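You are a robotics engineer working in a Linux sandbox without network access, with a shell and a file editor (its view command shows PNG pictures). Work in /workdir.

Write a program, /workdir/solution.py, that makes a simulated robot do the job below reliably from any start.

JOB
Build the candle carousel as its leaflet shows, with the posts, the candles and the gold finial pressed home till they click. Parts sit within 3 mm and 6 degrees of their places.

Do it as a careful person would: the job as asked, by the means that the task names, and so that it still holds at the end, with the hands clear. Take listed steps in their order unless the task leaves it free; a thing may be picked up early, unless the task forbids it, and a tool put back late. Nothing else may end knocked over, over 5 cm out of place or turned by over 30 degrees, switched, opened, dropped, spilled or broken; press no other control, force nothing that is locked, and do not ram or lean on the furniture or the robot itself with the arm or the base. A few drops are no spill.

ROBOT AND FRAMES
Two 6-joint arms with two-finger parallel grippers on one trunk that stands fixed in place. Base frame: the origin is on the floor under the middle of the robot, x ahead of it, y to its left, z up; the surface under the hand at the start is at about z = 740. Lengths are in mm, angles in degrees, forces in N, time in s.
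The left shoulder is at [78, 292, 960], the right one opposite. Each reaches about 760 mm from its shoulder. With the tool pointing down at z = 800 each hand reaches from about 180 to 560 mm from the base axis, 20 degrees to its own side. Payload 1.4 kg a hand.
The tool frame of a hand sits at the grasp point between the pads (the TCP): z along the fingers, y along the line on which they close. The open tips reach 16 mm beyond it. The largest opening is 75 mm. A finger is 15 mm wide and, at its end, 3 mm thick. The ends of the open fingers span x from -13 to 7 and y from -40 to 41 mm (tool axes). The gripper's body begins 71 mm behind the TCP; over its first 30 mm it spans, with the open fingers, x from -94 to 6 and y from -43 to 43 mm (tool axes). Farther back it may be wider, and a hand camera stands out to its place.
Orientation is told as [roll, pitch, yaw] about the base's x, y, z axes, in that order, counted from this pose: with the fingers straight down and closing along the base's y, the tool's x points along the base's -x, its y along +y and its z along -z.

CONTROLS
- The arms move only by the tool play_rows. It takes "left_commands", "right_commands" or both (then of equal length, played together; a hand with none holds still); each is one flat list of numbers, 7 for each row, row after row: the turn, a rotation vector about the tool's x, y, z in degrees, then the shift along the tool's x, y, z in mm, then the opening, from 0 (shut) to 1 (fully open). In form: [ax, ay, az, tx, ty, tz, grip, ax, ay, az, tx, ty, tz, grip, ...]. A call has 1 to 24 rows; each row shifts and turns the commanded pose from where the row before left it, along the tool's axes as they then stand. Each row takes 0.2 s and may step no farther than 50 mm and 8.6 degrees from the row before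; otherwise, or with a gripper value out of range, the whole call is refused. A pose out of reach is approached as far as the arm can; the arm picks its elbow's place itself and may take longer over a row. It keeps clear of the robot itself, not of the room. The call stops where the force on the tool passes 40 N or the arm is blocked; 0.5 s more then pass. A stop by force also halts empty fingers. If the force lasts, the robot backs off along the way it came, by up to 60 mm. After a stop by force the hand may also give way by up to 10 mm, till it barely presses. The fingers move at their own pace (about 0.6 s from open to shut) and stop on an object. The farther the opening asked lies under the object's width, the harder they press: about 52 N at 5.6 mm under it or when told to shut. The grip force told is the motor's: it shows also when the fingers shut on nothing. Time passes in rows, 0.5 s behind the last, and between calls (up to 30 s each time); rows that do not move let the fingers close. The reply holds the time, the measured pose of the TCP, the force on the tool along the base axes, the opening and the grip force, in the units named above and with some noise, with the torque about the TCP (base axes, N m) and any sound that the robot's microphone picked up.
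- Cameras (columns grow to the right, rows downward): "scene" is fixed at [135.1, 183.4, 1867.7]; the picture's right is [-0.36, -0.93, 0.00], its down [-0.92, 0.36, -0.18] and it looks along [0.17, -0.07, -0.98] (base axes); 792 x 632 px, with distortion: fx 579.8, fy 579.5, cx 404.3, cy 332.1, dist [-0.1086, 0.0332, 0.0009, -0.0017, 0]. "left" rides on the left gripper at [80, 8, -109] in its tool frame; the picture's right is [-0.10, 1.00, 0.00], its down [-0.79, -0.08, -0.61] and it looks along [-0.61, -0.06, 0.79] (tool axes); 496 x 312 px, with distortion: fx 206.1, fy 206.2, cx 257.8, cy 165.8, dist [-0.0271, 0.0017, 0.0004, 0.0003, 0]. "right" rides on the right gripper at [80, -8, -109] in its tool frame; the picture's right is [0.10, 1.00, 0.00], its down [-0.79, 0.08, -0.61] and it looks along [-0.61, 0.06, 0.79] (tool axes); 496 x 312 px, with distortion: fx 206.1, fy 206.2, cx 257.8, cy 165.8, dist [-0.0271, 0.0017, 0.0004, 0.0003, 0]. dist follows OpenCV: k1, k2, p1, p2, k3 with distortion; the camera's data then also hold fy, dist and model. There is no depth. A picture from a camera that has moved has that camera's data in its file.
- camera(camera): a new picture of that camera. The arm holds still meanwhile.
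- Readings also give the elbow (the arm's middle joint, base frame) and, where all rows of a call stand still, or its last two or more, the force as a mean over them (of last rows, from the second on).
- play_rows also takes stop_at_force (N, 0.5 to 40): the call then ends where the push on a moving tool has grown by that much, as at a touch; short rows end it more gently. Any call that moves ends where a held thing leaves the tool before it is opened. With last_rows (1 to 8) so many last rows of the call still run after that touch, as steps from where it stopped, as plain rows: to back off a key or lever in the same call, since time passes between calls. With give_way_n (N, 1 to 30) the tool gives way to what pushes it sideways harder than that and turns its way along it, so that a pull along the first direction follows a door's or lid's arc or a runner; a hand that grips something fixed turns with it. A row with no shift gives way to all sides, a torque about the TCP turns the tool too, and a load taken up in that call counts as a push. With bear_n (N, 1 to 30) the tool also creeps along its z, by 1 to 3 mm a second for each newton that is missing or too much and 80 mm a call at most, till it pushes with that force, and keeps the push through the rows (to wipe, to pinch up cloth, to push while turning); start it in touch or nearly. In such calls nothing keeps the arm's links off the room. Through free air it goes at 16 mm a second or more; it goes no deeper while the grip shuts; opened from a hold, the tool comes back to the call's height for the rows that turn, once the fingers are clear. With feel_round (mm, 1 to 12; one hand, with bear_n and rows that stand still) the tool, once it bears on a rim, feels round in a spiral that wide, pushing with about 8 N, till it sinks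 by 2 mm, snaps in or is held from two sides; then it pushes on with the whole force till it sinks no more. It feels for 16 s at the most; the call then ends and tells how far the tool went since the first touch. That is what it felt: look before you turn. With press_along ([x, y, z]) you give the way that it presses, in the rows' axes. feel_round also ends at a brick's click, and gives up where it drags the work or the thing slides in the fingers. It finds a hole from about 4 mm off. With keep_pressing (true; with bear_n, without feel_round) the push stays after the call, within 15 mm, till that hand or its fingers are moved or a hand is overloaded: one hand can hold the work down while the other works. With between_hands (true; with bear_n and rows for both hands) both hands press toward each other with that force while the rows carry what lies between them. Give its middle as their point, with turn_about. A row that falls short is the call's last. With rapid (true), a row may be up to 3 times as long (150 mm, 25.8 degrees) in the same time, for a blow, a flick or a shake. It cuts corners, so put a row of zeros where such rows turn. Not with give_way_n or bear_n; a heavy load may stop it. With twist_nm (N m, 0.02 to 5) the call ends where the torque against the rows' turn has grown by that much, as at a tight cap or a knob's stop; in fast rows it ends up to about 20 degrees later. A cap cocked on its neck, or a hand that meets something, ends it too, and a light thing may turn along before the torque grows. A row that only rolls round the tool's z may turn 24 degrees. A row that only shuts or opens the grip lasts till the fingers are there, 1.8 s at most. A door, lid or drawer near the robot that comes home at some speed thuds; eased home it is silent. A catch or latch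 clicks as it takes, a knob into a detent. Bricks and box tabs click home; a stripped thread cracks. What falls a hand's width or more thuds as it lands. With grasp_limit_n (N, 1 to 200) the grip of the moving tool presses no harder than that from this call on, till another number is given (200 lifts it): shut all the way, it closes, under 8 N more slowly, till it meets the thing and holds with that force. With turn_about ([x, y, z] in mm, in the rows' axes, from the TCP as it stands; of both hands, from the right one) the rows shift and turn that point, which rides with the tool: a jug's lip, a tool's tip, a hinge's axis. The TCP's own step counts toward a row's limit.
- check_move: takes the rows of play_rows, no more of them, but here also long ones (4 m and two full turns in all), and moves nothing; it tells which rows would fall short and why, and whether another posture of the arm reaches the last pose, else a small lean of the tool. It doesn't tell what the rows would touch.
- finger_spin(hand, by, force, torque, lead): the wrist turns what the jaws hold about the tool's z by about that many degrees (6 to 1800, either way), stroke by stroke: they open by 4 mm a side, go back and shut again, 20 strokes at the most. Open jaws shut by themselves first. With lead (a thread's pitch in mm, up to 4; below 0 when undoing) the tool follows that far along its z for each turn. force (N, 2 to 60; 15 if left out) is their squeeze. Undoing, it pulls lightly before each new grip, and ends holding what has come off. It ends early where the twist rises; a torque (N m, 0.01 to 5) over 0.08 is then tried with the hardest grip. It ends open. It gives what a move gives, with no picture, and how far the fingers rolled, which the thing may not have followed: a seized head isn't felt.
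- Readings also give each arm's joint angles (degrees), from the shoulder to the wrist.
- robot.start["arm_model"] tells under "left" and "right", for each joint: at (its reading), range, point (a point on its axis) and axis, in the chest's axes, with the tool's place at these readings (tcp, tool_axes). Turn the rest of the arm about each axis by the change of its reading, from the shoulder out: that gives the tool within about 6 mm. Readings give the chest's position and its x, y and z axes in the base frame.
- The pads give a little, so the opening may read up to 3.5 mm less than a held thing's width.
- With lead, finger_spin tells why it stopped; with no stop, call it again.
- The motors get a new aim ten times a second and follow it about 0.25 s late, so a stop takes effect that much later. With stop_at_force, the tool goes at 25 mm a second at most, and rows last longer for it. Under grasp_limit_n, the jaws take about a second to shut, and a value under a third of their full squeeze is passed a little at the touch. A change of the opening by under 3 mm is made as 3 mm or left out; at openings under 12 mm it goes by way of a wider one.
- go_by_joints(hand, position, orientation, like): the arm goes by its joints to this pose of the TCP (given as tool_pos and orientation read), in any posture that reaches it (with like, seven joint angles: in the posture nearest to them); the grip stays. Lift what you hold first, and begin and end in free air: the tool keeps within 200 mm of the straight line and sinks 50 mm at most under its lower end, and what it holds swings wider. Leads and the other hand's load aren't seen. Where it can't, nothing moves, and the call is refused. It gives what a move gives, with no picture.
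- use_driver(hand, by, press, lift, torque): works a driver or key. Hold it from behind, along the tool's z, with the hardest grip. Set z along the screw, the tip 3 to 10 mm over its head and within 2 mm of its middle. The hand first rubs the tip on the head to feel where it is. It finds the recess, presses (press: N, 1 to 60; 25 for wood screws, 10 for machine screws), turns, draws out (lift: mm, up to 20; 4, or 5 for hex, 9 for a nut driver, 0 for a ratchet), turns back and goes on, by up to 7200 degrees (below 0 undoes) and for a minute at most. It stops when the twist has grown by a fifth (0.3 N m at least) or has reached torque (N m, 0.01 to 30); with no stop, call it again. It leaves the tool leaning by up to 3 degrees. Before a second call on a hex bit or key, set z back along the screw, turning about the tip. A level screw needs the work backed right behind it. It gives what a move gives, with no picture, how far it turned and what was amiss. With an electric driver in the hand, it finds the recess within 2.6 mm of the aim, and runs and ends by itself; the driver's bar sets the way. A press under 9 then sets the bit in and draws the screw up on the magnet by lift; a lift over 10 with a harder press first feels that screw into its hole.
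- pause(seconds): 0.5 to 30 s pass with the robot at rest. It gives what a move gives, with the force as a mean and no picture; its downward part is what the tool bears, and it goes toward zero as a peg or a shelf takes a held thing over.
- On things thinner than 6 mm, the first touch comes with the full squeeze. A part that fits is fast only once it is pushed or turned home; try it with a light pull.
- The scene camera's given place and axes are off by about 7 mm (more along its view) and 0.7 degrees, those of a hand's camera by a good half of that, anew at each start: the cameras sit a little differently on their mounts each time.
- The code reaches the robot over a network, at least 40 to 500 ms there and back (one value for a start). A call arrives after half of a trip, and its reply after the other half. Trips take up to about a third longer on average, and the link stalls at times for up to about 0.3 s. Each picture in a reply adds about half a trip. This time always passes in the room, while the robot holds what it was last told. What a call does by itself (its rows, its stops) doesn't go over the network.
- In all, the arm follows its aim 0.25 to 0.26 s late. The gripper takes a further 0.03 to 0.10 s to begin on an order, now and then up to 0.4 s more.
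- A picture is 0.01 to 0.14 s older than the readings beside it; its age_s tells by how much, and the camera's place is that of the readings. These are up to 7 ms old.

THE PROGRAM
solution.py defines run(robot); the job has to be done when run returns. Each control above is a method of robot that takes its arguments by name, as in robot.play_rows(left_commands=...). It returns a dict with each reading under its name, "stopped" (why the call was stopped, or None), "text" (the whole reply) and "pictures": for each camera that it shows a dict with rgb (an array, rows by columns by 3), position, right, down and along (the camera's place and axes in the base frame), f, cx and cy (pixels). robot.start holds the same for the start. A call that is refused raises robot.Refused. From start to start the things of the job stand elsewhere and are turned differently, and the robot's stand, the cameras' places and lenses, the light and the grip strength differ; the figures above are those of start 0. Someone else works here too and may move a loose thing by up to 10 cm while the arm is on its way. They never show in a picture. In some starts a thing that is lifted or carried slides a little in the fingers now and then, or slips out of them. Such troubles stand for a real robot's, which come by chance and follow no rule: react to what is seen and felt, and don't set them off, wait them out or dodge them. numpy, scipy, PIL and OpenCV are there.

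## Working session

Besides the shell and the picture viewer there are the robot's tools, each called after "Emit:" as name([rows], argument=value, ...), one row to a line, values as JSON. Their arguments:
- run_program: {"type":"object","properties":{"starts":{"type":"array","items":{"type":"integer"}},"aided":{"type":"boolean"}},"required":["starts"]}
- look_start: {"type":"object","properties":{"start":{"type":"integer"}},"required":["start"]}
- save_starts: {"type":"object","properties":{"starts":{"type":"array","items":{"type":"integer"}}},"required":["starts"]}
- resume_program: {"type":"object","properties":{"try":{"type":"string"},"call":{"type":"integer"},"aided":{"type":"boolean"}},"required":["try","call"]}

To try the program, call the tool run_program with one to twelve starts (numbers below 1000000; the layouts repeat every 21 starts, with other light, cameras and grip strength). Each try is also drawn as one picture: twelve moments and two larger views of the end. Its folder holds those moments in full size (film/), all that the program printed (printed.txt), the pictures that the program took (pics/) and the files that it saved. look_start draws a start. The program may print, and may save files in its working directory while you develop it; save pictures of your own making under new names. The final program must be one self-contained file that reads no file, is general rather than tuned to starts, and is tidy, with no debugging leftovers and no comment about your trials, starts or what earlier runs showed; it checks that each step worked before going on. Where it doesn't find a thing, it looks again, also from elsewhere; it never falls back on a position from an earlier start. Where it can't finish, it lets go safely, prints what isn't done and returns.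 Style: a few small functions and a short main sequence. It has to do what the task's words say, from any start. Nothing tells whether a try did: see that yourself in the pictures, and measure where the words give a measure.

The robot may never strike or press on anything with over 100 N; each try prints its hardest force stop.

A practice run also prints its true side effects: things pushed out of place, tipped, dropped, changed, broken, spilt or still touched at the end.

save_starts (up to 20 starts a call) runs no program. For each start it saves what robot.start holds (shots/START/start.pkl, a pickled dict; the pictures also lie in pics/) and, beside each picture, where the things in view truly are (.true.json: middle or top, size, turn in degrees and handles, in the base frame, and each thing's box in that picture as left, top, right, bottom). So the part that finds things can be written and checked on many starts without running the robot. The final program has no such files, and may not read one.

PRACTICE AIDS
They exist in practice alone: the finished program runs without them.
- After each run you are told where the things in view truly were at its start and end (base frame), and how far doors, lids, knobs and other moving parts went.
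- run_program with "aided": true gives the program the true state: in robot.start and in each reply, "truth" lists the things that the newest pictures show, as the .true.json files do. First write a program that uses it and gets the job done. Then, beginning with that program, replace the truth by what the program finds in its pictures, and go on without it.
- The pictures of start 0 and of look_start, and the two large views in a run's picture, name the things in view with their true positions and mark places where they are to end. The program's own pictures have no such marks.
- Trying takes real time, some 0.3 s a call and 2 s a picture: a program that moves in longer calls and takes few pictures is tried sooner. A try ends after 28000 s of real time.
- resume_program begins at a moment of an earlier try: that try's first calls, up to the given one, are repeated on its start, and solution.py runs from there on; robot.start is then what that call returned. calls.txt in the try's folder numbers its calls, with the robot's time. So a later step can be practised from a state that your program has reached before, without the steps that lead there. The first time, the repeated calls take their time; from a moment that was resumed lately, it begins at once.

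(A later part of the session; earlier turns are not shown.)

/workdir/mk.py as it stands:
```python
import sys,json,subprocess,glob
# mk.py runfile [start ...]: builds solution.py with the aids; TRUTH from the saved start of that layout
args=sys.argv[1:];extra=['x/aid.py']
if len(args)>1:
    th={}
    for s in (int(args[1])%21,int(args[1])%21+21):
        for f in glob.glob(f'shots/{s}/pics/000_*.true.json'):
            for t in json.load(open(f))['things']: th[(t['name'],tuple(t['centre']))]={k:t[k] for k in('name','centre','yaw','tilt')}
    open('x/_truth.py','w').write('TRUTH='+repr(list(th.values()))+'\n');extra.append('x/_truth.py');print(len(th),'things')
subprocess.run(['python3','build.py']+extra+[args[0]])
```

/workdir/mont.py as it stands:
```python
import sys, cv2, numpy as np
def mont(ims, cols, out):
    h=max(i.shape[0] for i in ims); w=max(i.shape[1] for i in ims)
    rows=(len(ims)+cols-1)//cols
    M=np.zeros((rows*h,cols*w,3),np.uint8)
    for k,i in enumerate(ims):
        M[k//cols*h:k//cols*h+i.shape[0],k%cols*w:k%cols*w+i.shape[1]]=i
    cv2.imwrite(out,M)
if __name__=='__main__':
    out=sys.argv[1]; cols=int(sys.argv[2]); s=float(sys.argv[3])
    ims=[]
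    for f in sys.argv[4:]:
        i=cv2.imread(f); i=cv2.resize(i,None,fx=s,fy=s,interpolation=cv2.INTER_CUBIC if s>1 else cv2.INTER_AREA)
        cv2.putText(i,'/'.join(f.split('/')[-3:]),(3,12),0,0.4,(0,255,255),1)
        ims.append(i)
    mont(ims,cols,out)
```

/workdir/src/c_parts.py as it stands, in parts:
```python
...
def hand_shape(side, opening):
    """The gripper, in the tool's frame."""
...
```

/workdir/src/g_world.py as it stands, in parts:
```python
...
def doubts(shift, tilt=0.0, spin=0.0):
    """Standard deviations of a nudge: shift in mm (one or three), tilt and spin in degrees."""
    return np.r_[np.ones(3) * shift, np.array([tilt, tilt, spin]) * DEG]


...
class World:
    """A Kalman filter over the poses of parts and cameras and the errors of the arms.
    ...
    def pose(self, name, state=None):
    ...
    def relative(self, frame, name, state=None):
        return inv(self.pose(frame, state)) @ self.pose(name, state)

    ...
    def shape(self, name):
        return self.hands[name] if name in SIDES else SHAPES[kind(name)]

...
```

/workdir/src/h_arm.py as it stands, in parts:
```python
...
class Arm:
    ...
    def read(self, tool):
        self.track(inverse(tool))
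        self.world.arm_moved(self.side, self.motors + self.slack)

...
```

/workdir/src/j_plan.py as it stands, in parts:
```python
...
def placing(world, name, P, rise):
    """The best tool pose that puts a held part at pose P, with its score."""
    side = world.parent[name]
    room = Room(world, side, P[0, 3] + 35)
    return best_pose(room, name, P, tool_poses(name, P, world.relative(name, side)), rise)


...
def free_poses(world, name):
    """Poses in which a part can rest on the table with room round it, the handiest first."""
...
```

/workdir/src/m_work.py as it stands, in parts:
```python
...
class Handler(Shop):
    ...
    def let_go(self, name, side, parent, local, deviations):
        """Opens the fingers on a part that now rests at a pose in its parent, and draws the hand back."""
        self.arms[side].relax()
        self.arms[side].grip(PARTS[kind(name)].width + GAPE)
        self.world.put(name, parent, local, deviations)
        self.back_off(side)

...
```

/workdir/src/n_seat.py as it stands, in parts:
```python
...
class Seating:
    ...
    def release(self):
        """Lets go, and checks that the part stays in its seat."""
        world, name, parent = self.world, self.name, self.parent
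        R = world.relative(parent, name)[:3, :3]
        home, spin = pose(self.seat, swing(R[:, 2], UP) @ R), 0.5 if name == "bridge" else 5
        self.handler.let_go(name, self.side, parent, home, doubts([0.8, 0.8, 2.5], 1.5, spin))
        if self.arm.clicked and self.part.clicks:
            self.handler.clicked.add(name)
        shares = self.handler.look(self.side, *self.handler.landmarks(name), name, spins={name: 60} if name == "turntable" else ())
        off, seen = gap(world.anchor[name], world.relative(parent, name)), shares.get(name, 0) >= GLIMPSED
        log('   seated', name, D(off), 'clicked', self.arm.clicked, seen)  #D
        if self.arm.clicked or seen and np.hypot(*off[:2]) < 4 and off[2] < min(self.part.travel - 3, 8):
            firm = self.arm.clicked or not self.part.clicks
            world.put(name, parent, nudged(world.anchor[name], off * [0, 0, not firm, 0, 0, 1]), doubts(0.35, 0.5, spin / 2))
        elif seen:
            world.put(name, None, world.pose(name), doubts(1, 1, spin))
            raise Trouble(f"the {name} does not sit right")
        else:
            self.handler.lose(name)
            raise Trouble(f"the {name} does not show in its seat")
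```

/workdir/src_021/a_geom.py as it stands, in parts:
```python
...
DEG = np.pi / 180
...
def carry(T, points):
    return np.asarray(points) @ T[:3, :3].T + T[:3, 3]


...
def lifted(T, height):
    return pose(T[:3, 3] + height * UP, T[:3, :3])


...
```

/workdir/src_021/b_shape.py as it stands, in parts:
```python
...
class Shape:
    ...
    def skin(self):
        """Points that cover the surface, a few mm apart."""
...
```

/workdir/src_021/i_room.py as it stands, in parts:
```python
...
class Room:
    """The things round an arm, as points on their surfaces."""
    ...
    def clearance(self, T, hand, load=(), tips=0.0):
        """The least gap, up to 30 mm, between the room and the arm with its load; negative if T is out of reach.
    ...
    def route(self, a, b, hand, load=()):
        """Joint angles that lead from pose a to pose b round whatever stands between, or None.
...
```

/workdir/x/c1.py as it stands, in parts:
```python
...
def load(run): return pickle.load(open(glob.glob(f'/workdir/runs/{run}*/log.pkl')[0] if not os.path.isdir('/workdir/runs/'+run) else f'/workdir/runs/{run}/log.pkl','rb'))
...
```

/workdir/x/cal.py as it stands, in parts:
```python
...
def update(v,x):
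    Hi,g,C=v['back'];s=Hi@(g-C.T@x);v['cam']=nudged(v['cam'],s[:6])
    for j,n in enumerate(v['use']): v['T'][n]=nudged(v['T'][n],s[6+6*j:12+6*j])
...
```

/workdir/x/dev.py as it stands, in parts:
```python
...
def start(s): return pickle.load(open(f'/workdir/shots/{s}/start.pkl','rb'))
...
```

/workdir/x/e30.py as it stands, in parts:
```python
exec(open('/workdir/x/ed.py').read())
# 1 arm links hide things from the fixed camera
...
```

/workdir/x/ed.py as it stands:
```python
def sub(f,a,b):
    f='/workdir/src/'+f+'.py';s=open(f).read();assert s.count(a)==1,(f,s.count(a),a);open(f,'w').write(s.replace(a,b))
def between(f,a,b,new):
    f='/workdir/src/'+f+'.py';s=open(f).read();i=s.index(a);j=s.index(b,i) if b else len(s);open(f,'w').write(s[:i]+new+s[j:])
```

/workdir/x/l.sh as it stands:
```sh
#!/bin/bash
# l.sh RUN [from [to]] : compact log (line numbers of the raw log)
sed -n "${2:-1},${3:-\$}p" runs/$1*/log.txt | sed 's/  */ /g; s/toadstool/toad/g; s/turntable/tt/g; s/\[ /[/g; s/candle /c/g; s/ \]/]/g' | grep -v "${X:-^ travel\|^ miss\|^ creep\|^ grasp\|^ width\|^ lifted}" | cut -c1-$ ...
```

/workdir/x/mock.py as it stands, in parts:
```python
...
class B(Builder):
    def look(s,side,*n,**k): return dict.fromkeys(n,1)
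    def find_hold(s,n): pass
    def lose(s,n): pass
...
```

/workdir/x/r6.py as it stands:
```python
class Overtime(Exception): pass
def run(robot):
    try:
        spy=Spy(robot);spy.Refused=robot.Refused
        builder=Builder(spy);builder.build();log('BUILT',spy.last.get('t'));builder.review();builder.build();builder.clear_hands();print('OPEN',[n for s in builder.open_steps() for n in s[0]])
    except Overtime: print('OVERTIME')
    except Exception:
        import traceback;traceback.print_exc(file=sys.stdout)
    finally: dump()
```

```bash
cd /workdir && cat > x/e31.py <<'EOF'
exec(open('/workdir/x/ed.py').read())
sub('n_seat','''        self.handler.let_go(name, self.side, parent, home, doubts([0.8, 0.8, 2.5], 1.5, spin))
        if self.arm.clicked and self.part.clicks:
            self.handler.clicked.add(name)
''','''        if self.arm.clicked and self.part.clicks:
            self.handler.clicked.add(name)
        self.handler.let_go(name, self.side, parent, home, doubts([0.8, 0.8, 2.5], 1.5, spin))
''')
EOF
python3 x/e31.py; sed -i 's/def find_hold(s,n): pass/def find_hold(s,n,**k): pass/' x/mock.py; cat x/dev.py x/q2.py | head -40; (timeout 570 python3 x/mock.py 0 1 2 3 4 5 6 7 8 9 10 > /tmp/m0.txt 2>&1 & timeout 570 python3 x/mock.py 11 12 13 14 15 16 17 18 19 20 > /tmp/m1.txt 2>&1; wait); cat /tmp/m0.txt /tmp/m1.txt | cut -c1-330
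```

```text
import sys,glob,pickle,json,inspect,os
os.environ['OMP_NUM_THREADS']=os.environ['OPENBLAS_NUM_THREADS']='1'
sys.path[:0]=['/workdir','/workdir/x']
for f in sorted(glob.glob('/workdir/src/*.py')): exec(compile(open(f).read(),f,'exec'))
from mont import mont
from scipy.spatial import cKDTree
np.set_printoptions(precision=2,suppress=True,linewidth=170)
def defaults(f): return {k:v.default for k,v in inspect.signature(f).parameters.items()}
def truth(s):
    th={}
    for c in ('scene','left','right'):
        for t in json.load(open(f'/workdir/shots/{s}/pics/000_{c}.true.json'))['things']: th[(t['name'],tuple(t['centre']))]=t
    return list(th.values())
def start(s): return pickle.load(open(f'/workdir/shots/{s}/start.pkl','rb'))
def cov(t,r): return np.diag(np.r_[np.ones(3)*t,np.ones(3)*r*DEG]**2)
def draw(pic,shape,T,others=(),box=500,pad=10,up=None):
    o=Outline(pic,shape,T,others,up);u=o.pixels
    if not len(u): return np.zeros((50,50,3),np.uint8)
    x0,y0=np.maximum(u.min(0).astype(int)-pad,0);x1,y1=np.minimum(u.max(0).astype(int)+pad,pic.size)
    s=min(box/(x1-x0),box/(y1-y0),9)
    im=cv2.resize(np.clip(pic.rgb[y0:y1,x0:x1,::-1]*170,0,255).astype(np.uint8),None,fx=s,fy=s,interpolation=cv2.INTER_CUBIC)
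    d,q=o.candidates(pic,2);ok=((abs(d)<.7)&(q>.2)).any(1)
    for p,k in zip(u,ok): cv2.circle(im,tuple((((p-[x0,y0]+.5)*s-.5)*16).astype(int)),18,(255,255,0) if k else (255,0,255),-1,cv2.LINE_AA,4)
    return cv2.rotate(im,cv2.ROTATE_180) if pic.size[0]==496 else im
def joint(build,P,free,views,widths=(1.5,1.2,1,.8,.6,.5,.4,.4),psig=2.,quiet=False):
    """views: list of dict(pic,T,others,sig)"""
    P=dict(P);P0=dict(P);n=len(free)
    for v in views: v.setdefault('T0',v['T'])
    for w in widths:
        sh=build(**P);alt=[build(**{**P,k:P[k]+.02}) for k in free]
        A=np.eye(n)/psig**2;b=np.array([P0[k]-P[k] for k in free])/psig**2;keep=[];E=[]
        for v in views:
            pic,T=v['pic'],v['T'];o=Outline(pic,sh,T,v.get('others',()),v.get('up'))
            d,q=o.candidates(pic,3);J=o.rates(pic,T);eye=inv(T)[:3,3];step=2.5*np.linalg.norm(carry(T,sh.middle))/pic.focal[0]
            K=[]
            for a in alt:
                X=a.borders(eye,step)[0];dist,i=cKDTree(X).query(o.points)
                K.append(((pic.project(carry(T,X[i]))-o.pixels)*o.normals).sum(1)/.02*(dist<.06))
            K=np.array(K).T.reshape(len(d),n);bel=q*np.exp(-.5*(d/w)**2);bel/=bel.sum(1,keepdims=True)+.25;W=bel.sum(1)/w**2;r=(bel*d).sum(1)/w**2
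            pr=np.linalg.inv(v.get('sig',cov(10,3)));H=(J.T*W)@J+pr;g=J.T@r-pr@gap(v['T0'],T);B=(K.T*W)@J;Hi=np.linalg.inv(H)
0 22s cpu 610s sim ok spin -114.78688136971759 l 12|finial 101 r 100|finial regrip l 25
1 21s cpu 584s sim ok finial 102 l 84|finial regrip l 25
2 21s cpu 530s sim ok finial 106 l 70|finial regrip l 25
3 23s cpu 609s sim ok spin -151.68722309810474 r 16|finial 105 l 56|finial regrip l 25
4 23s cpu 601s sim ok spin 155.20871628882222 l 15|finial 78 l 56|finial regrip r 35
5 21s cpu 608s sim ok finial 103 l 62|finial regrip r 25
6 21s cpu 540s sim ok spin 120.16650442191948 r 13|finial 102 r 84|finial regrip r 25
7 27s cpu 619s sim ok move base [-20.   0.   0.   0.   0.   0.]|spin -61.39824651804481 l 7|finial None|relay (np.float64(100.0380808262779), 'l', 115) [386.08 -60.   749.27] [0.99 0.   0.1 ]|finial 101 r 84|finial regrip l 25
8 21s cpu 582s sim ok move base [  0. -20.   0.   0.   0.   0.]|spin 144.5100932231322 l 15|relay (np.float64(105.68595731357951), 'l', 15) [320. 100. 740.] [0. 0. 1.]|finial 103 l 56|finial regrip l 25
9 21s cpu 570s sim ok finial 103 l 56|finial regrip r 25
10 22s cpu 590s sim ok spin 123.9773573535415 l 13|finial 68 l 84|finial regrip l 25
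11 23s cpu 587s sim ok spin 151.4351451254952 l 16|finial 100 l 62|finial regrip l 25
12 26s cpu 570s sim ok spin -107.59978577993233 l 12|finial 66 l 45
13 23s cpu 613s sim ok spin 127.32472703034087 l 14|finial 106 l 84|finial regrip l 35
14 25s cpu 575s sim ok spin -98.78991102471402 l 11|finial 106 l 62|finial regrip l 25
15 29s cpu 634s sim ok move base [-20.   0.   0.   0.   0. -22.]|spin -106.50499637918739 l 12|finial 103 l 70|finial regrip l 35
16 27s cpu 645s sim ok move base [-40.   0.   0.   0.   0.   0.]|spin -130.72684980332127 l 14|relay (np.float64(94.49099664744706), 'r', 42) [380. 180. 740.] [0. 0. 1.]|finial 101 l 70|finial regrip l 35
17 28s cpu 608s sim ok move base [-20.   0.   0.   0.   0. -22.]|spin -129.97551871858798 r 14|relay (np.float64(108.08997209684847), 'l', 25) [360.  20. 740.] [0. 0. 1.]|finial 105 l 56|finial regrip r 35
18 22s cpu 585s sim ok finial 106 l 56|finial regrip l 25
19 20s cpu 544s sim ok finial 99 l 56|finial regrip l 25
20 25s cpu 592s sim ok move base [ 0.  0.  0.  0.  0. 22.]|spin -80.78586235768853 l 9|finial 106 r 70|finial regrip l 25
```

```bash
cd /workdir && cat > x/t7.py <<'EOF'
exec(open('/workdir/x/c1.py').read().rsplit("if __na"+"me__",1)[0]);exec(open('/workdir/x/aid.py').read())
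L=load('021_start15');e=L[110];W=World(start(15));Wv,A,rest=pickle.loads(e['before']);vars(W).update(Wv)
side='right';name='bridge';W.hands[side]=hand_shape(side,27)
here=W.pose(side);load_=carry(W.relative(side,name),W.shape(name).skin[::3])
for P in free_poses(W,name):
    T=placing(W,name,P,25)[1]
    if T is None: continue
    room=Room(W,side,max(T[0,3],here[0,3])+35);X=lifted(T,25)
    print(P[:2,3],'%.0f'%(np.arctan2(P[1,0],P[0,0])/DEG),'%.0f %.0f'%(room.clearance(here,W.hands[side],load_),room.clearance(X,W.hands[side],load_)),room.route(here,X,W.hands[side],load_) is not None)
EOF
python3 x/t7.py; python3 mk.py x/r6.py; rm -rf src_022; cp -r src src_022
```

```text
[340. -40.] 0 17 13 False
[340. -40.] 45 17 14 True
[340. -40.] 90 17 25 True
[340. -40.] 135 17 25 True
[320. 140.] 45 17 20 True
[320. 140.] 90 17 25 True
[300.  60.] 45 17 13 True
[300.  60.] 90 17 25 True
[300.  60.] 135 17 25 True
[320. 220.] 45 17 13 True
[320. 220.] 90 17 25 True
```

Emit:
run_program(starts=[21,22,2,24,26,29,9,11,13,14,15,17], aided=true)

```text
start 21: the program ran to its end; ended at 784 s after 423 calls; force stops 0; side effects: none; picture: runs/022_start21/film.png
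truly, at the start (base frame, mm): carousel base middle [457.0, 194.0, 768.0], turned -178.0 degrees; carousel turntable middle [489.0, 493.0, 829.0], turned 116.0 degrees; wooden fir tree middle [321.0, 339.0, 771.0], turned 141.0 degrees; wooden toadstool middle [285.0, 429.0, 763.0], turned 177.0 degrees; wooden toadstool middle [362.0, 598.0, 763.0], turned 77.0 degrees; green bridge middle [224.0, 244.0, 747.0], turned -84.0 degrees; carousel fan wheel middle [348.0, -160.0, 752.0], turned -65.0 degrees; turned post middle [565.0, -36.0, 818.0], turned -86.0 degrees; turned post middle [570.0, -96.0, 818.0], turned -86.0 degrees; red carousel candle middle [501.0, 19.0, 778.0], turned -86.0 degrees; red carousel candle middle [505.0, -41.0, 778.0], turned -86.0 degrees; red carousel candle middle [510.0, -101.0, 778.0], turned -86.0 degrees; red carousel candle middle [560.0, 24.0, 778.0], turned -86.0 degrees; gold finial middle [302.0, 144.0, 751.0], turned -91.0 degrees
truly, at the end (base frame, mm): carousel base middle [457.0, 194.0, 768.0], turned -178.0 degrees; carousel turntable middle [457.0, 194.0, 855.0], turned -38.0 degrees; wooden fir tree middle [437.0, 167.0, 805.0], turned -147.0 degrees; wooden toadstool middle [444.0, 224.0, 797.0], turned -1.0 degrees; wooden toadstool middle [489.0, 188.0, 797.0], turned -127.0 degrees; green bridge middle [458.0, 194.0, 897.0], turned 2.0 degrees; carousel fan wheel middle [457.0, 193.0, 923.0], turned 24.0 degrees; turned post middle [535.0, 196.0, 833.0], turned -106.0 degrees; turned post middle [379.0, 191.0, 833.0], turned -54.0 degrees; red carousel candle middle [513.0, 257.0, 793.0], turned -47.0 degrees; red carousel candle middle [517.0, 133.0, 793.0], turned -48.0 degrees; red carousel candle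 middle [401.0, 130.0, 793.0], turned -75.0 degrees; red carousel candle middle [397.0, 254.0, 793.0], turned -74.0 degrees; gold finial middle [457.0, 194.0, 953.0], turned -105.0 degrees
the bridge slipped out of the fingers
the bridge is lost
the finial does not show in its seat
OPEN []

start 22: the program ran to its end; ended at 845 s after 444 calls; force stops 0; side effects: none; picture: runs/022_start22/film.png
truly, at the start (base frame, mm): carousel base middle [507.0, 104.0, 768.0], turned -86.0 degrees; carousel turntable middle [522.0, 398.0, 829.0], turned -73.0 degrees; wooden fir tree middle [304.0, 239.0, 771.0], turned 144.0 degrees; wooden toadstool middle [363.0, 376.0, 763.0], turned -91.0 degrees; wooden toadstool middle [530.0, 300.0, 763.0], turned 96.0 degrees; green bridge middle [295.0, 86.0, 747.0], turned 103.0 degrees; carousel fan wheel middle [337.0, -223.0, 752.0], turned -93.0 degrees; turned post middle [531.0, -162.0, 818.0], turned -75.0 degrees; turned post middle [547.0, -220.0, 818.0], turned -75.0 degrees; red carousel candle middle [458.0, -120.0, 778.0], turned -75.0 degrees; red carousel candle middle [473.0, -178.0, 778.0], turned -75.0 degrees; red carousel candle middle [489.0, -236.0, 778.0], turned -75.0 degrees; red carousel candle middle [516.0, -104.0, 778.0], turned -75.0 degrees; gold finial middle [363.0, 254.0, 751.0], turned 90.0 degrees; drilled storage block middle [502.0, -170.0, 751.0], turned -75.0 degrees; carousel leaflet middle [734.0, 87.0, 873.0], turned -91.0 degrees
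truly, at the end (base frame, mm): carousel base middle [506.0, 104.0, 768.0], turned -85.0 degrees; carousel turntable middle [506.0, 104.0, 855.0], turned -104.0 degrees; wooden fir tree middle [515.0, 72.0, 805.0], turned 144.0 degrees; wooden toadstool middle [529.0, 127.0, 797.0], turned 129.0 degrees; wooden toadstool middle [474.0, 111.0, 797.0], turned 74.0 degrees; green bridge middle [295.0, 86.0, 747.0], turned 103.0 degrees; carousel fan wheel middle [337.0, -223.0, 752.0], turned -93.0 degrees; turned post middle [500.0, 181.0, 833.0], turned -45.0 degrees; turned post middle [513.0, 26.0, 833.0], turned -45.0 degrees; red carousel candle middle [573.0, 51.0, 793.0], turned -116.0 degrees; red carousel candle middle [440.0, 156.0, 793.0], turned -56.0 degrees; red carousel candle middle [449.0, 41.0, 793.0], turned -14.0 degrees; red carousel candle middle [563.0, 166.0, 793.0], turned -110.0 degrees; gold finial middle [363.0, 254.0, 751.0], turned 90.0 degrees
the candle 3 is not where it was
no hand can take the bridge to its seat
no hand can take the bridge to its seat
no hand can take the bridge to its seat
no hand can take the bridge to its seat
no hand can take the bridge to its seat
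no hand can take the bridge to its seat
no hand can take the bridge to its seat
no hand can take the bridge to its seat
no hand can take the bridge to its seat
no hand can take the bridge to its seat
no hand can take the bridge to its seat
no hand can take the bridge to its seat
OPEN ['bridge', 'fan', 'finial']

start 2: the program ran to its end; ended at 805 s after 425 calls; force stops 0; side effects: none; picture: runs/022_start2/film.png
truly, at the start (base frame, mm): carousel base middle [489.0, 36.0, 768.0], turned -93.0 degrees; carousel turntable middle [562.0, 237.0, 829.0], turned -68.0 degrees; wooden fir tree middle [382.0, 192.0, 771.0], turned -48.0 degrees; wooden toadstool middle [385.0, 447.0, 763.0], turned -74.0 degrees; wooden toadstool middle [597.0, 373.0, 763.0], turned 144.0 degrees; green bridge middle [306.0, 27.0, 747.0], turned 107.0 degrees; carousel fan wheel middle [372.0, -201.0, 752.0], turned -33.0 degrees; turned post middle [596.0, -223.0, 818.0], turned -82.0 degrees; turned post middle [605.0, -282.0, 818.0], turned -82.0 degrees; red carousel candle middle [528.0, -172.0, 778.0], turned -82.0 degrees; red carousel candle middle [537.0, -232.0, 778.0], turned -82.0 degrees; red carousel candle middle [546.0, -291.0, 778.0], turned -82.0 degrees; red carousel candle middle [588.0, -164.0, 778.0], turned -82.0 degrees; gold finial middle [311.0, 339.0, 751.0], turned 166.0 degrees
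truly, at the end (base frame, mm): carousel base middle [488.0, 36.0, 768.0], turned -93.0 degrees; carousel turntable middle [488.0, 36.0, 855.0], turned -82.0 degrees; wooden toadstool middle [500.0, 67.0, 797.0], turned 169.0 degrees; wooden toadstool middle [455.0, 32.0, 797.0], turned 116.0 degrees; green bridge middle [488.0, 36.0, 897.0], turned 87.0 degrees; carousel fan wheel middle [488.0, 37.0, 923.0], turned -18.0 degrees; turned post middle [484.0, -42.0, 833.0], turned -83.0 degrees; turned post middle [493.0, 114.0, 833.0], turned -52.0 degrees; red carousel candle middle [554.0, 91.0, 793.0], turned -116.0 degrees; red carousel candle middle [423.0, -18.0, 793.0], turned -32.0 degrees; red carousel candle middle [430.0, 98.0, 793.0], turned -62.0 degrees; gold finial middle [488.0, 36.0, 953.0], turned 129.0 degrees
the candle 3 is not where it was
the candle 3 is not where it was
OPEN []

start 24: the program ran to its end; ended at 993 s after 511 calls; force stops 0; side effects: none; picture: runs/022_start24/film.png
truly, at the start (base frame, mm): carousel base middle [451.0, -2.0, 768.0], turned -87.0 degrees; carousel turntable middle [463.0, 260.0, 829.0], turned -101.0 degrees; wooden fir tree middle [464.0, 156.0, 771.0], turned 149.0 degrees; wooden toadstool middle [265.0, 329.0, 763.0], turned 45.0 degrees; wooden toadstool middle [360.0, 243.0, 763.0], turned -159.0 degrees; green bridge middle [279.0, 70.0, 747.0], turned 70.0 degrees; carousel fan wheel middle [367.0, -321.0, 752.0], turned -177.0 degrees; turned post middle [577.0, -229.0, 818.0], turned -93.0 degrees; turned post middle [573.0, -289.0, 818.0], turned -93.0 degrees; red carousel candle middle [520.0, -166.0, 778.0], turned -93.0 degrees; red carousel candle middle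 [517.0, -226.0, 778.0], turned -93.0 degrees; red carousel candle middle [513.0, -285.0, 778.0], turned -93.0 degrees; red carousel candle middle [580.0, -169.0, 778.0], turned -93.0 degrees; gold finial middle [232.0, 249.0, 751.0], turned -168.0 degrees
truly, at the end (base frame, mm): carousel base middle [451.0, -2.0, 768.0], turned -87.0 degrees; carousel turntable middle [451.0, -2.0, 855.0], turned -6.0 degrees; wooden fir tree middle [425.0, 17.0, 805.0], turned 125.0 degrees; wooden toadstool middle [481.0, 12.0, 797.0], turned 159.0 degrees; wooden toadstool middle [448.0, -35.0, 797.0], turned -29.0 degrees; green bridge middle [452.0, -2.0, 897.0], turned 93.0 degrees; carousel fan wheel middle [451.0, -2.0, 923.0], turned -137.0 degrees; turned post middle [455.0, -80.0, 833.0], turned -74.0 degrees; turned post middle [447.0, 76.0, 833.0], turned -83.0 degrees; red carousel candle middle [510.0, 59.0, 793.0], turned 176.0 degrees; red carousel candle middle [516.0, -57.0, 793.0], turned -73.0 degrees; red carousel candle middle [386.0, 53.0, 793.0], turned -73.0 degrees; red carousel candle middle [392.0, -63.0, 793.0], turned -33.0 degrees; gold finial middle [451.0, -2.0, 953.0], turned 130.0 degrees
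the fingers did not get round the candle 3
OPEN []

start 26: the program ran to its end; ended at 785 s after 398 calls; force stops 0; side effects: none; picture: runs/022_start26/film.png
truly, at the start (base frame, mm): carousel base middle [457.0, 0.0, 768.0], turned 112.0 degrees; carousel turntable middle [310.0, 332.0, 829.0], turned 39.0 degrees; wooden fir tree middle [250.0, 209.0, 771.0], turned -13.0 degrees; wooden toadstool middle [492.0, 209.0, 763.0], turned -4.0 degrees; wooden toadstool middle [566.0, 231.0, 763.0], turned 109.0 degrees; green bridge middle [227.0, 41.0, 747.0], turned -84.0 degrees; carousel fan wheel middle [318.0, -373.0, 752.0], turned 81.0 degrees; turned post middle [529.0, -256.0, 818.0], turned -87.0 degrees; turned post middle [532.0, -316.0, 818.0], turned -87.0 degrees; red carousel candle middle [465.0, -200.0, 778.0], turned -87.0 degrees; red carousel candle middle [469.0, -259.0, 778.0], turned -87.0 degrees; red carousel candle middle [472.0, -319.0, 778.0], turned -87.0 degrees; red carousel candle middle [525.0, -196.0, 778.0], turned -87.0 degrees; gold finial middle [310.0, 192.0, 751.0], turned -108.0 degrees; drilled storage block middle [499.0, -258.0, 751.0], turned -87.0 degrees
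truly, at the end (base frame, mm): carousel base middle [456.0, 0.0, 768.0], turned 112.0 degrees; carousel turntable middle [456.0, 0.0, 855.0], turned 2.0 degrees; wooden fir tree middle [457.0, -32.0, 805.0], turned -14.0 degrees; wooden toadstool middle [485.0, 18.0, 797.0], turned -104.0 degrees; wooden toadstool middle [427.0, 16.0, 797.0], turned 92.0 degrees; green bridge middle [457.0, 0.0, 897.0], turned -68.0 degrees; carousel fan wheel middle [456.0, 0.0, 923.0], turned 107.0 degrees; turned post middle [427.0, 73.0, 833.0], turned -59.0 degrees; turned post middle [485.0, -72.0, 833.0], turned -37.0 degrees; red carousel candle middle [492.0, 77.0, 793.0], turned -117.0 degrees; red carousel candle middle [377.0, 31.0, 793.0], turned -48.0 degrees; red carousel candle middle [420.0, -77.0, 793.0], turned -67.0 degrees; red carousel candle middle [535.0, -31.0, 793.0], turned -67.0 degrees; gold finial middle [456.0, 0.0, 953.0], turned 156.0 degrees
OPEN []

start 29: the program ran to its end; ended at 776 s after 436 calls; force stops 0; side effects: none; picture: runs/022_start29/film.png
truly, at the start (base frame, mm): carousel base middle [499.0, 221.0, 768.0], turned -82.0 degrees; carousel turntable middle [538.0, 420.0, 829.0], turned 12.0 degrees; wooden fir tree middle [420.0, 427.0, 771.0], turned 120.0 degrees; wooden toadstool middle [344.0, 188.0, 763.0], turned 28.0 degrees; wooden toadstool middle [431.0, 526.0, 763.0], turned 151.0 degrees; green bridge middle [307.0, 52.0, 747.0], turned 0.0 degrees; carousel fan wheel middle [315.0, -88.0, 752.0], turned -121.0 degrees; turned post middle [546.0, -44.0, 818.0], turned -105.0 degrees; turned post middle [530.0, -102.0, 818.0], turned -105.0 degrees; red carousel candle middle [504.0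, 29.0, 778.0], turned -105.0 degrees; red carousel candle middle [488.0, -28.0, 778.0], turned -105.0 degrees; red carousel candle middle [473.0, -86.0, 778.0], turned -105.0 degrees; red carousel candle middle [562.0, 14.0, 778.0], turned -105.0 degrees; gold finial middle [278.0, 382.0, 751.0], turned 92.0 degrees; drilled storage block middle [517.0, -36.0, 751.0], turned -105.0 degrees; carousel leaflet middle [762.0, 277.0, 873.0], turned -94.0 degrees
truly, at the end (base frame, mm): carousel base middle [497.0, 201.0, 768.0], turned -81.0 degrees; carousel turntable middle [497.0, 201.0, 855.0], turned 135.0 degrees; wooden fir tree middle [466.0, 209.0, 805.0], turned 92.0 degrees; wooden toadstool middle [520.0, 224.0, 797.0], turned 180.0 degrees; wooden toadstool middle [505.0, 169.0, 797.0], turned -118.0 degrees; green bridge middle [498.0, 200.0, 897.0], turned -81.0 degrees; carousel fan wheel middle [497.0, 201.0, 923.0], turned -78.0 degrees; turned post middle [509.0, 124.0, 833.0], turned -95.0 degrees; turned post middle [486.0, 278.0, 833.0], turned -76.0 degrees; red carousel candle middle [445.0, 134.0, 793.0], turned -96.0 degrees; red carousel candle middle [550.0, 268.0, 793.0], turned -77.0 degrees; red carousel candle middle [567.0, 153.0, 793.0], turned -46.0 degrees; red carousel candle middle [427.0, 249.0, 793.0], turned -66.0 degrees; gold finial middle [497.0, 201.0, 953.0], turned 171.0 degrees
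OPEN []

start 9: the program ran to its end; ended at 923 s after 487 calls; force stops 0; side effects: none; picture: runs/022_start9/film.png
truly, at the start (base frame, mm): carousel base middle [465.0, -50.0, 768.0], turned -90.0 degrees; carousel turntable middle [516.0, 185.0, 829.0], turned -74.0 degrees; wooden fir tree middle [275.0, 241.0, 771.0], turned 94.0 degrees; wooden toadstool middle [427.0, 355.0, 763.0], turned 43.0 degrees; wooden toadstool middle [339.0, 207.0, 763.0], turned 156.0 degrees; green bridge middle [298.0, 61.0, 747.0], turned -72.0 degrees; carousel fan wheel middle [353.0, -292.0, 752.0], turned 139.0 degrees; turned post middle [611.0, -289.0, 818.0], turned -89.0 degrees; turned post middle [612.0, -349.0, 818.0], turned -89.0 degrees; red carousel candle middle [551.0, -230.0, 778.0], turned -89.0 degrees; red carousel candle middle [551.0, -290.0, 778.0], turned -89.0 degrees; red carousel candle middle [552.0, -350.0, 778.0], turned -89.0 degrees; red carousel candle middle [611.0, -229.0, 778.0], turned -89.0 degrees; gold finial middle [402.0, 175.0, 751.0], turned -99.0 degrees; drilled storage block middle [581.0, -289.0, 751.0], turned -89.0 degrees
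truly, at the end (base frame, mm): carousel base middle [465.0, -50.0, 768.0], turned -90.0 degrees; carousel turntable middle [465.0, -50.0, 855.0], turned -116.0 degrees; wooden toadstool middle [435.0, -36.0, 797.0], turned -11.0 degrees; wooden toadstool middle [467.0, -83.0, 797.0], turned 177.0 degrees; green bridge middle [465.0, -50.0, 897.0], turned -90.0 degrees; carousel fan wheel middle [465.0, -50.0, 923.0], turned 161.0 degrees; turned post middle [465.0, 28.0, 833.0], turned -78.0 degrees; turned post middle [465.0, -128.0, 833.0], turned -59.0 degrees; red carousel candle middle [527.0, -108.0, 793.0], turned -60.0 degrees; red carousel candle middle [403.0, -108.0, 793.0], turned -40.0 degrees; red carousel candle middle [403.0, 8.0, 793.0], turned -49.0 degrees; red carousel candle middle [527.0, 8.0, 793.0], turned -11.0 degrees; gold finial middle [465.0, -50.0, 953.0], turned 155.0 degrees
OPEN []

start 11: the program ran to its end; ended at 903 s after 488 calls; force stops 0; side effects: none; picture: runs/022_start11/film.png
truly, at the start (base frame, mm): carousel base middle [463.0, 62.0, 768.0], turned -92.0 degrees; carousel turntable middle [492.0, 313.0, 829.0], turned 118.0 degrees; wooden fir tree middle [352.0, 299.0, 771.0], turned 165.0 degrees; wooden toadstool middle [312.0, 372.0, 763.0], turned 176.0 degrees; wooden toadstool middle [264.0, 213.0, 763.0], turned -38.0 degrees; green bridge middle [306.0, 70.0, 747.0], turned -92.0 degrees; carousel fan wheel middle [352.0, -227.0, 752.0], turned -2.0 degrees; turned post middle [597.0, -191.0, 818.0], turned -120.0 degrees; turned post middle [567.0, -243.0, 818.0], turned -120.0 degrees; red carousel candle middle [576.0, -109.0, 778.0], turned -120.0 degrees; red carousel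 candle middle [545.0, -161.0, 778.0], turned -120.0 degrees; red carousel candle middle [515.0, -212.0, 778.0], turned -120.0 degrees; red carousel candle middle [627.0, -139.0, 778.0], turned -120.0 degrees; gold finial middle [366.0, 243.0, 751.0], turned 60.0 degrees
truly, at the end (base frame, mm): carousel base middle [462.0, 62.0, 768.0], turned -92.0 degrees; carousel turntable middle [462.0, 62.0, 855.0], turned -49.0 degrees; wooden fir tree middle [438.0, 41.0, 805.0], turned 135.0 degrees; wooden toadstool middle [493.0, 52.0, 797.0], turned -85.0 degrees; wooden toadstool middle [456.0, 94.0, 797.0], turned 162.0 degrees; green bridge middle [463.0, 62.0, 897.0], turned -92.0 degrees; carousel fan wheel middle [462.0, 62.0, 923.0], turned 61.0 degrees; turned post middle [459.0, -16.0, 833.0], turned -110.0 degrees; turned post middle [465.0, 140.0, 833.0], turned -110.0 degrees; red carousel candle middle [526.0, 118.0, 793.0], turned -37.0 degrees; red carousel candle middle [522.0, 2.0, 793.0], turned -110.0 degrees; red carousel candle middle [402.0, 122.0, 793.0], turned -90.0 degrees; red carousel candle middle [398.0, 7.0, 793.0], turned -70.0 degrees; gold finial middle [462.0, 62.0, 953.0], turned 150.0 degrees
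the candle 1 is not where it was
the candle 1 is not where it was
OPEN []

start 13: the program ran to its end; ended at 798 s after 450 calls; force stops 0; side effects: none; picture: runs/022_start13/film.png
truly, at the start (base frame, mm): carousel base middle [495.0, 21.0, 768.0], turned -72.0 degrees; carousel turntable middle [516.0, 248.0, 829.0], turned -100.0 degrees; wooden fir tree middle [281.0, -99.0, 771.0], turned -54.0 degrees; wooden toadstool middle [332.0, 265.0, 763.0], turned -87.0 degrees; wooden toadstool middle [502.0, 396.0, 763.0], turned 176.0 degrees; green bridge middle [307.0, 51.0, 747.0], turned 91.0 degrees; carousel fan wheel middle [349.0, -264.0, 752.0], turned 166.0 degrees; turned post middle [574.0, -252.0, 818.0], turned -98.0 degrees; turned post middle [567.0, -311.0, 818.0], turned -98.0 degrees; red carousel candle middle [523.0, -184.0, 778.0], turned -98.0 degrees; red carousel candle middle [515.0, -244.0, 778.0], turned -98.0 degrees; red carousel candle middle [507.0, -303.0, 778.0], turned -98.0 degrees; red carousel candle middle [582.0, -192.0, 778.0], turned -98.0 degrees; gold finial middle [321.0, 200.0, 751.0], turned 142.0 degrees; drilled storage block middle [545.0, -248.0, 751.0], turned -98.0 degrees
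truly, at the end (base frame, mm): carousel base middle [495.0, 21.0, 768.0], turned -72.0 degrees; carousel turntable middle [495.0, 21.0, 855.0], turned -122.0 degrees; wooden fir tree middle [524.0, 37.0, 805.0], turned -104.0 degrees; wooden toadstool middle [494.0, -11.0, 797.0], turned -99.0 degrees; wooden toadstool middle [467.0, 39.0, 797.0], turned 134.0 degrees; green bridge middle [496.0, 21.0, 897.0], turned 108.0 degrees; carousel fan wheel middle [495.0, 21.0, 923.0], turned 164.0 degrees; turned post middle [519.0, -53.0, 833.0], turned -58.0 degrees; turned post middle [470.0, 95.0, 833.0], turned -58.0 degrees; red carousel candle middle [572.0, -15.0, 793.0], turned -78.0 degrees; red carousel candle middle [536.0, 95.0, 793.0], turned -137.0 degrees; red carousel candle middle [454.0, -53.0, 793.0], turned -89.0 degrees; red carousel candle middle [418.0, 57.0, 793.0], turned -56.0 degrees; gold finial middle [495.0, 21.0, 953.0], turned 149.0 degrees
OPEN []

start 14: the program ran to its end; ended at 787 s after 417 calls; force stops 0; side effects: none; picture: runs/022_start14/film.png
truly, at the start (base frame, mm): carousel base middle [456.0, 72.0, 768.0], turned 95.0 degrees; carousel turntable middle [502.0, 338.0, 829.0], turned 92.0 degrees; wooden fir tree middle [476.0, 451.0, 771.0], turned 98.0 degrees; wooden toadstool middle [266.0, 297.0, 763.0], turned 92.0 degrees; wooden toadstool middle [349.0, 260.0, 763.0], turned 128.0 degrees; green bridge middle [246.0, 160.0, 747.0], turned -84.0 degrees; carousel fan wheel middle [243.0, -207.0, 752.0], turned 19.0 degrees; turned post middle [497.0, -169.0, 818.0], turned -70.0 degrees; turned post middle [518.0, -225.0, 818.0], turned -70.0 degrees; red carousel candle middle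 [420.0, -134.0, 778.0], turned -70.0 degrees; red carousel candle middle [441.0, -190.0, 778.0], turned -70.0 degrees; red carousel candle middle [462.0, -246.0, 778.0], turned -70.0 degrees; red carousel candle middle [477.0, -113.0, 778.0], turned -70.0 degrees; gold finial middle [273.0, 348.0, 751.0], turned -108.0 degrees; drilled storage block middle [469.0, -180.0, 751.0], turned -70.0 degrees
truly, at the end (base frame, mm): carousel base middle [455.0, 73.0, 768.0], turned 94.0 degrees; carousel turntable middle [455.0, 73.0, 855.0], turned 65.0 degrees; wooden fir tree middle [453.0, 106.0, 805.0], turned 18.0 degrees; wooden toadstool middle [428.0, 55.0, 797.0], turned 63.0 degrees; wooden toadstool middle [485.0, 59.0, 797.0], turned 176.0 degrees; green bridge middle [456.0, 73.0, 897.0], turned -86.0 degrees; carousel fan wheel middle [454.0, 73.0, 923.0], turned 84.0 degrees; turned post middle [460.0, -5.0, 833.0], turned -50.0 degrees; turned post middle [449.0, 151.0, 833.0], turned -50.0 degrees; red carousel candle middle [521.0, 20.0, 793.0], turned -111.0 degrees; red carousel candle middle [397.0, 11.0, 793.0], turned -30.0 degrees; red carousel candle middle [389.0, 127.0, 793.0], turned 12.0 degrees; red carousel candle middle [513.0, 135.0, 793.0], turned -112.0 degrees; gold finial middle [455.0, 73.0, 953.0], turned 151.0 degrees
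OPEN []

start 15: the program ran to its end; ended at 1151 s after 488 calls; force stops 1, the hardest at 40 N; side effects: none; picture: runs/022_start15/film.png
truly, at the start (base frame, mm): carousel base middle [530.0, 78.0, 768.0], turned -101.0 degrees; carousel turntable middle [475.0, 316.0, 829.0], turned 86.0 degrees; wooden fir tree middle [301.0, 323.0, 771.0], turned 51.0 degrees; wooden toadstool middle [472.0, 466.0, 763.0], turned 161.0 degrees; wooden toadstool middle [336.0, 249.0, 763.0], turned -119.0 degrees; green bridge middle [318.0, 99.0, 747.0], turned 77.0 degrees; carousel fan wheel middle [364.0, -225.0, 752.0], turned -40.0 degrees; turned post middle [598.0, -190.0, 818.0], turned -106.0 degrees; turned post middle [580.0, -247.0, 818.0], turned -106.0 degrees; red carousel candle middle [557.0, -115.0, 778.0], turned -106.0 degrees; red carousel candle middle [540.0, -173.0, 778.0], turned -106.0 degrees; red carousel candle middle [523.0, -230.0, 778.0], turned -106.0 degrees; red carousel candle middle [615.0, -132.0, 778.0], turned -106.0 degrees; gold finial middle [390.0, 299.0, 751.0], turned 95.0 degrees; drilled storage block middle [569.0, -181.0, 751.0], turned -106.0 degrees
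truly, at the end (base frame, mm): carousel base middle [512.0, 29.0, 768.0], turned -97.0 degrees; carousel turntable middle [512.0, 29.0, 855.0], turned 53.0 degrees; wooden fir tree middle [539.0, 10.0, 805.0], turned 82.0 degrees; wooden toadstool middle [516.0, 62.0, 797.0], turned 67.0 degrees; wooden toadstool middle [482.0, 17.0, 797.0], turned -158.0 degrees; green bridge middle [512.0, 29.0, 897.0], turned 83.0 degrees; carousel fan wheel middle [512.0, 29.0, 923.0], turned -10.0 degrees; turned post middle [502.0, -48.0, 833.0], turned -107.0 degrees; turned post middle [522.0, 107.0, 833.0], turned -95.0 degrees; red carousel candle middle [443.0, -20.0, 793.0], turned -69.0 degrees; red carousel candle middle [581.0, 79.0, 793.0], turned -159.0 degrees; red carousel candle middle [566.0, -36.0, 793.0], turned -103.0 degrees; red carousel candle middle [458.0, 95.0, 793.0], turned -48.0 degrees; gold finial middle [512.0, 29.0, 953.0], turned 157.0 degrees
the candle 2 is not where it was
the candle 2 is not where it was
the left hand did not arrive
OPEN []

start 17: the program ran to its end; ended at 889 s after 491 calls; force stops 0; side effects: none; picture: runs/022_start17/film.png
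truly, at the start (base frame, mm): carousel base middle [560.0, -59.0, 768.0], turned 89.0 degrees; carousel turntable middle [599.0, 223.0, 829.0], turned 95.0 degrees; wooden fir tree middle [532.0, 101.0, 771.0], turned -19.0 degrees; wooden toadstool middle [397.0, -154.0, 763.0], turned 120.0 degrees; wooden toadstool middle [451.0, 101.0, 763.0], turned -71.0 degrees; green bridge middle [381.0, 9.0, 747.0], turned 101.0 degrees; carousel fan wheel middle [395.0, -314.0, 752.0], turned 132.0 degrees; turned post middle [600.0, -321.0, 818.0], turned -89.0 degrees; turned post middle [600.0, -381.0, 818.0], turned -89.0 degrees; red carousel candle middle [539.0, -262.0, 778.0], turned -89.0 degrees; red carousel candle middle [540.0, -322.0, 778.0], turned -89.0 degrees; red carousel candle middle [540.0, -382.0, 778.0], turned -89.0 degrees; red carousel candle middle [599.0, -261.0, 778.0], turned -89.0 degrees; gold finial middle [451.0, 197.0, 751.0], turned -118.0 degrees; drilled storage block middle [570.0, -321.0, 751.0], turned -89.0 degrees
truly, at the end (base frame, mm): carousel base middle [540.0, -76.0, 768.0], turned 77.0 degrees; carousel turntable middle [540.0, -75.0, 855.0], turned -62.0 degrees; wooden fir tree middle [511.0, -90.0, 805.0], turned -28.0 degrees; wooden toadstool middle [541.0, -43.0, 797.0], turned 6.0 degrees; green bridge middle [541.0, -76.0, 897.0], turned 77.0 degrees; carousel fan wheel middle [540.0, -75.0, 923.0], turned -180.0 degrees; turned post middle [522.0, -152.0, 833.0], turned -69.0 degrees; turned post middle [558.0, 0.0, 833.0], turned -69.0 degrees; red carousel candle middle [493.0, -5.0, 793.0], turned -81.0 degrees; red carousel candle middle [466.0, -118.0, 793.0], turned -29.0 degrees; red carousel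 candle middle [614.0, -34.0, 793.0], turned -20.0 degrees; red carousel candle middle [587.0, -147.0, 793.0], turned -90.0 degrees; gold finial middle [540.0, -75.0, 953.0], turned 143.0 degrees
OPEN []
```

```bash
cd /workdir; grep -H ASTRAY runs/022*/log.txt | cut -c1-260; n=$(grep -n "^bridge" runs/022_start22/log.txt | head -1 | cut -d: -f1) && x/l.sh 022_start22 $((n-4)) $((n+6)); echo; n=$(grep -n "did not arrive" runs/022_start15/log.txt | head -1 | cut -d: -f1) && X='^ miss' W=260 x/l.sh 022_start15 $((n-14)) $((n+8))
```

```text
runs/022_start15/log.txt:   ASTRAY stopped in row 9 (left hand): the force on the tool passed its limit at 40 N (the readings are from after the stop); the commanded pose is now the measured one stopped in row 9 (left hand): the force on the tool passed its li
runs/022_start21/log.txt:   ASTRAY stopped in row 12 (left hand): the held thing left the tool; the commanded pose is now the measured one stopped in row 12 (left hand): the held thing left the tool; the commanded pose is now the measured one
 press 22 [-4.78 1.26 -8.25] tilt 1.1 F [0. 1. 18.] t 781.0 heard: snap
 look 117 base 0.87 1.0/0.1, tt 0.93 0.1/0.0, post 1 0.90 0.2/0.0, post 2 0.92 0.0/0.0, toad 1 0.80 0.0/0.0, tree 0.89 0.0/0.0, c2 0.95 0.2/0.2
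 seated c2 [-0.27 -0.33 -0.08 -0.32 0.3 0.01] clicked True True
 survey scene 118 base 0.82, block 0.99, fan 0.92, bridge 1.00, finial 0.90, tt 0.53, post 1 0.61, c1 0.88, c4 0.83, tree 0.85
bridge None t 787.3
TROUBLE no hand can take the bridge to its seat
 survey right 119 base 0.85, finial 0.84, tt 0.83, post 1 0.85, post 2 0.91, c1 0.94, c2 0.96, c3 0.92, c4 0.92, toad 1 0.82, toad 2 0.84, tree 0.93
 survey scene 120 base 0.82, block 0.98, fan 0.94, bridge 1.00, finial 0.90, tt 0.58, post 1 0.62, c1 0.89, c4 0.80, tree 0.83
 survey scene 121 base 0.82, block 0.98, fan 0.93, bridge 1.00, finial 0.90, tt 0.57, post 1 0.63, c1 0.89, c4 0.80, tree 0.83
bridge None t 793.1
TROUBLE no hand can take the bridge to its seat

c2 regrip left 42
 travel left 1 err [4.35 0.3 1.38] t 632.8 
 look 78 base 0.67 14.0/12.6, tt 0.78 0.2/0.0, post 1 0.96 0.1/0.0, post 2 0.89 0.1/0.0, toad 1 0.50 0.0/0.0, tree 0.83 0.0/0.0, c2 0.98 0.1/0.1
 travel left 1 err [0.22 0.69 1.5] t 637.6 
 look 79 base 0.76 1.7/1.4, tt 0.75 0.1/0.0, post 2 0.82 0.3/0.0, toad 1 0.45 0.0/0.0, tree 0.90 0.0/0.0, c2 0.88 0.3/0.2
 grasp err [1.14 0.05 3.88]
 grasp err [-3.17 2.29 -4.41]
 grasp err [-0.72 0.13 -0.93]
 width 12.9 57.8 
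 look 80 base 0.79 3.8/3.2, tt 0.83 0.0/0.0, post 1 0.92 0.1/0.0, post 2 0.87 0.1/0.0, toad 1 0.57 0.0/0.0, tree 0.79 0.2/0.0, c2 0.86 0.5/0.5
 seated c2 [-0.02 -0.27 0.41 0.09 0.18 0.] clicked False True
c2 regrip left 25
 ASTRAY stopped in row 9 (left hand): the force on the tool passed its limit at 40 N (the readings are from after the stop); the commanded pose is now the measured one stopped in row 9 (left hand): the force on the tool passed its limit at 40 N (the readings a
 travel left 2 err [11.57 6.64 22.32] t 653.1 stopped in row 9 (left hand): the force on the tool passed its limit at 40 N (the readings are from after the stop); the commanded pose is now the measured one
TROUBLE the left hand did not arrive
 survey left 81 base 0.59, block 0.94, fan 0.65, tt 0.71, post 1 0.80, post 2 0.68, c2 0.96, c3 1.00, c4 1.00, toad 1 0.86, toad 2 0.68, tree 0.68
 travel left 2 err [0.1 0.74 2.02] t 667.2 
 survey scene 82 base 0.82, block 0.97, fan 0.85, bridge 0.99, finial 0.95, tt 0.80, post 1 0.85, post 2 0.80, c1 1.00, c2 0.89, c3 1.00, c4 1.00, toad 1 0.93, toad 2 0.74, tree 0.92
c2 regrip left 33
 travel left 1 err [0.31 -2.57 1.93] t 677.5 
 look 83 base 0.85 3.6/2.6, tt 0.68 0.5/0.1, post 2 0.72 1.0/0.0, toad 1 0.68 0.1/0.0, toad 2 0.78 0.1/0.0, tree 0.76 0.2/0.0, c2 0.88 0.3/0.3
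 travel left 1 err [-2.77 0.44 -4.37] t 681.9 
 look 84 base 0.87 2.6/0.4, tt 0.79 0.3/0.1, post 2 0.84 0.3/0.0, toad 1 0.65 0.0/0.0, tree 0.91 0.0/0.0, c2 0.94 0.2/0.2
```

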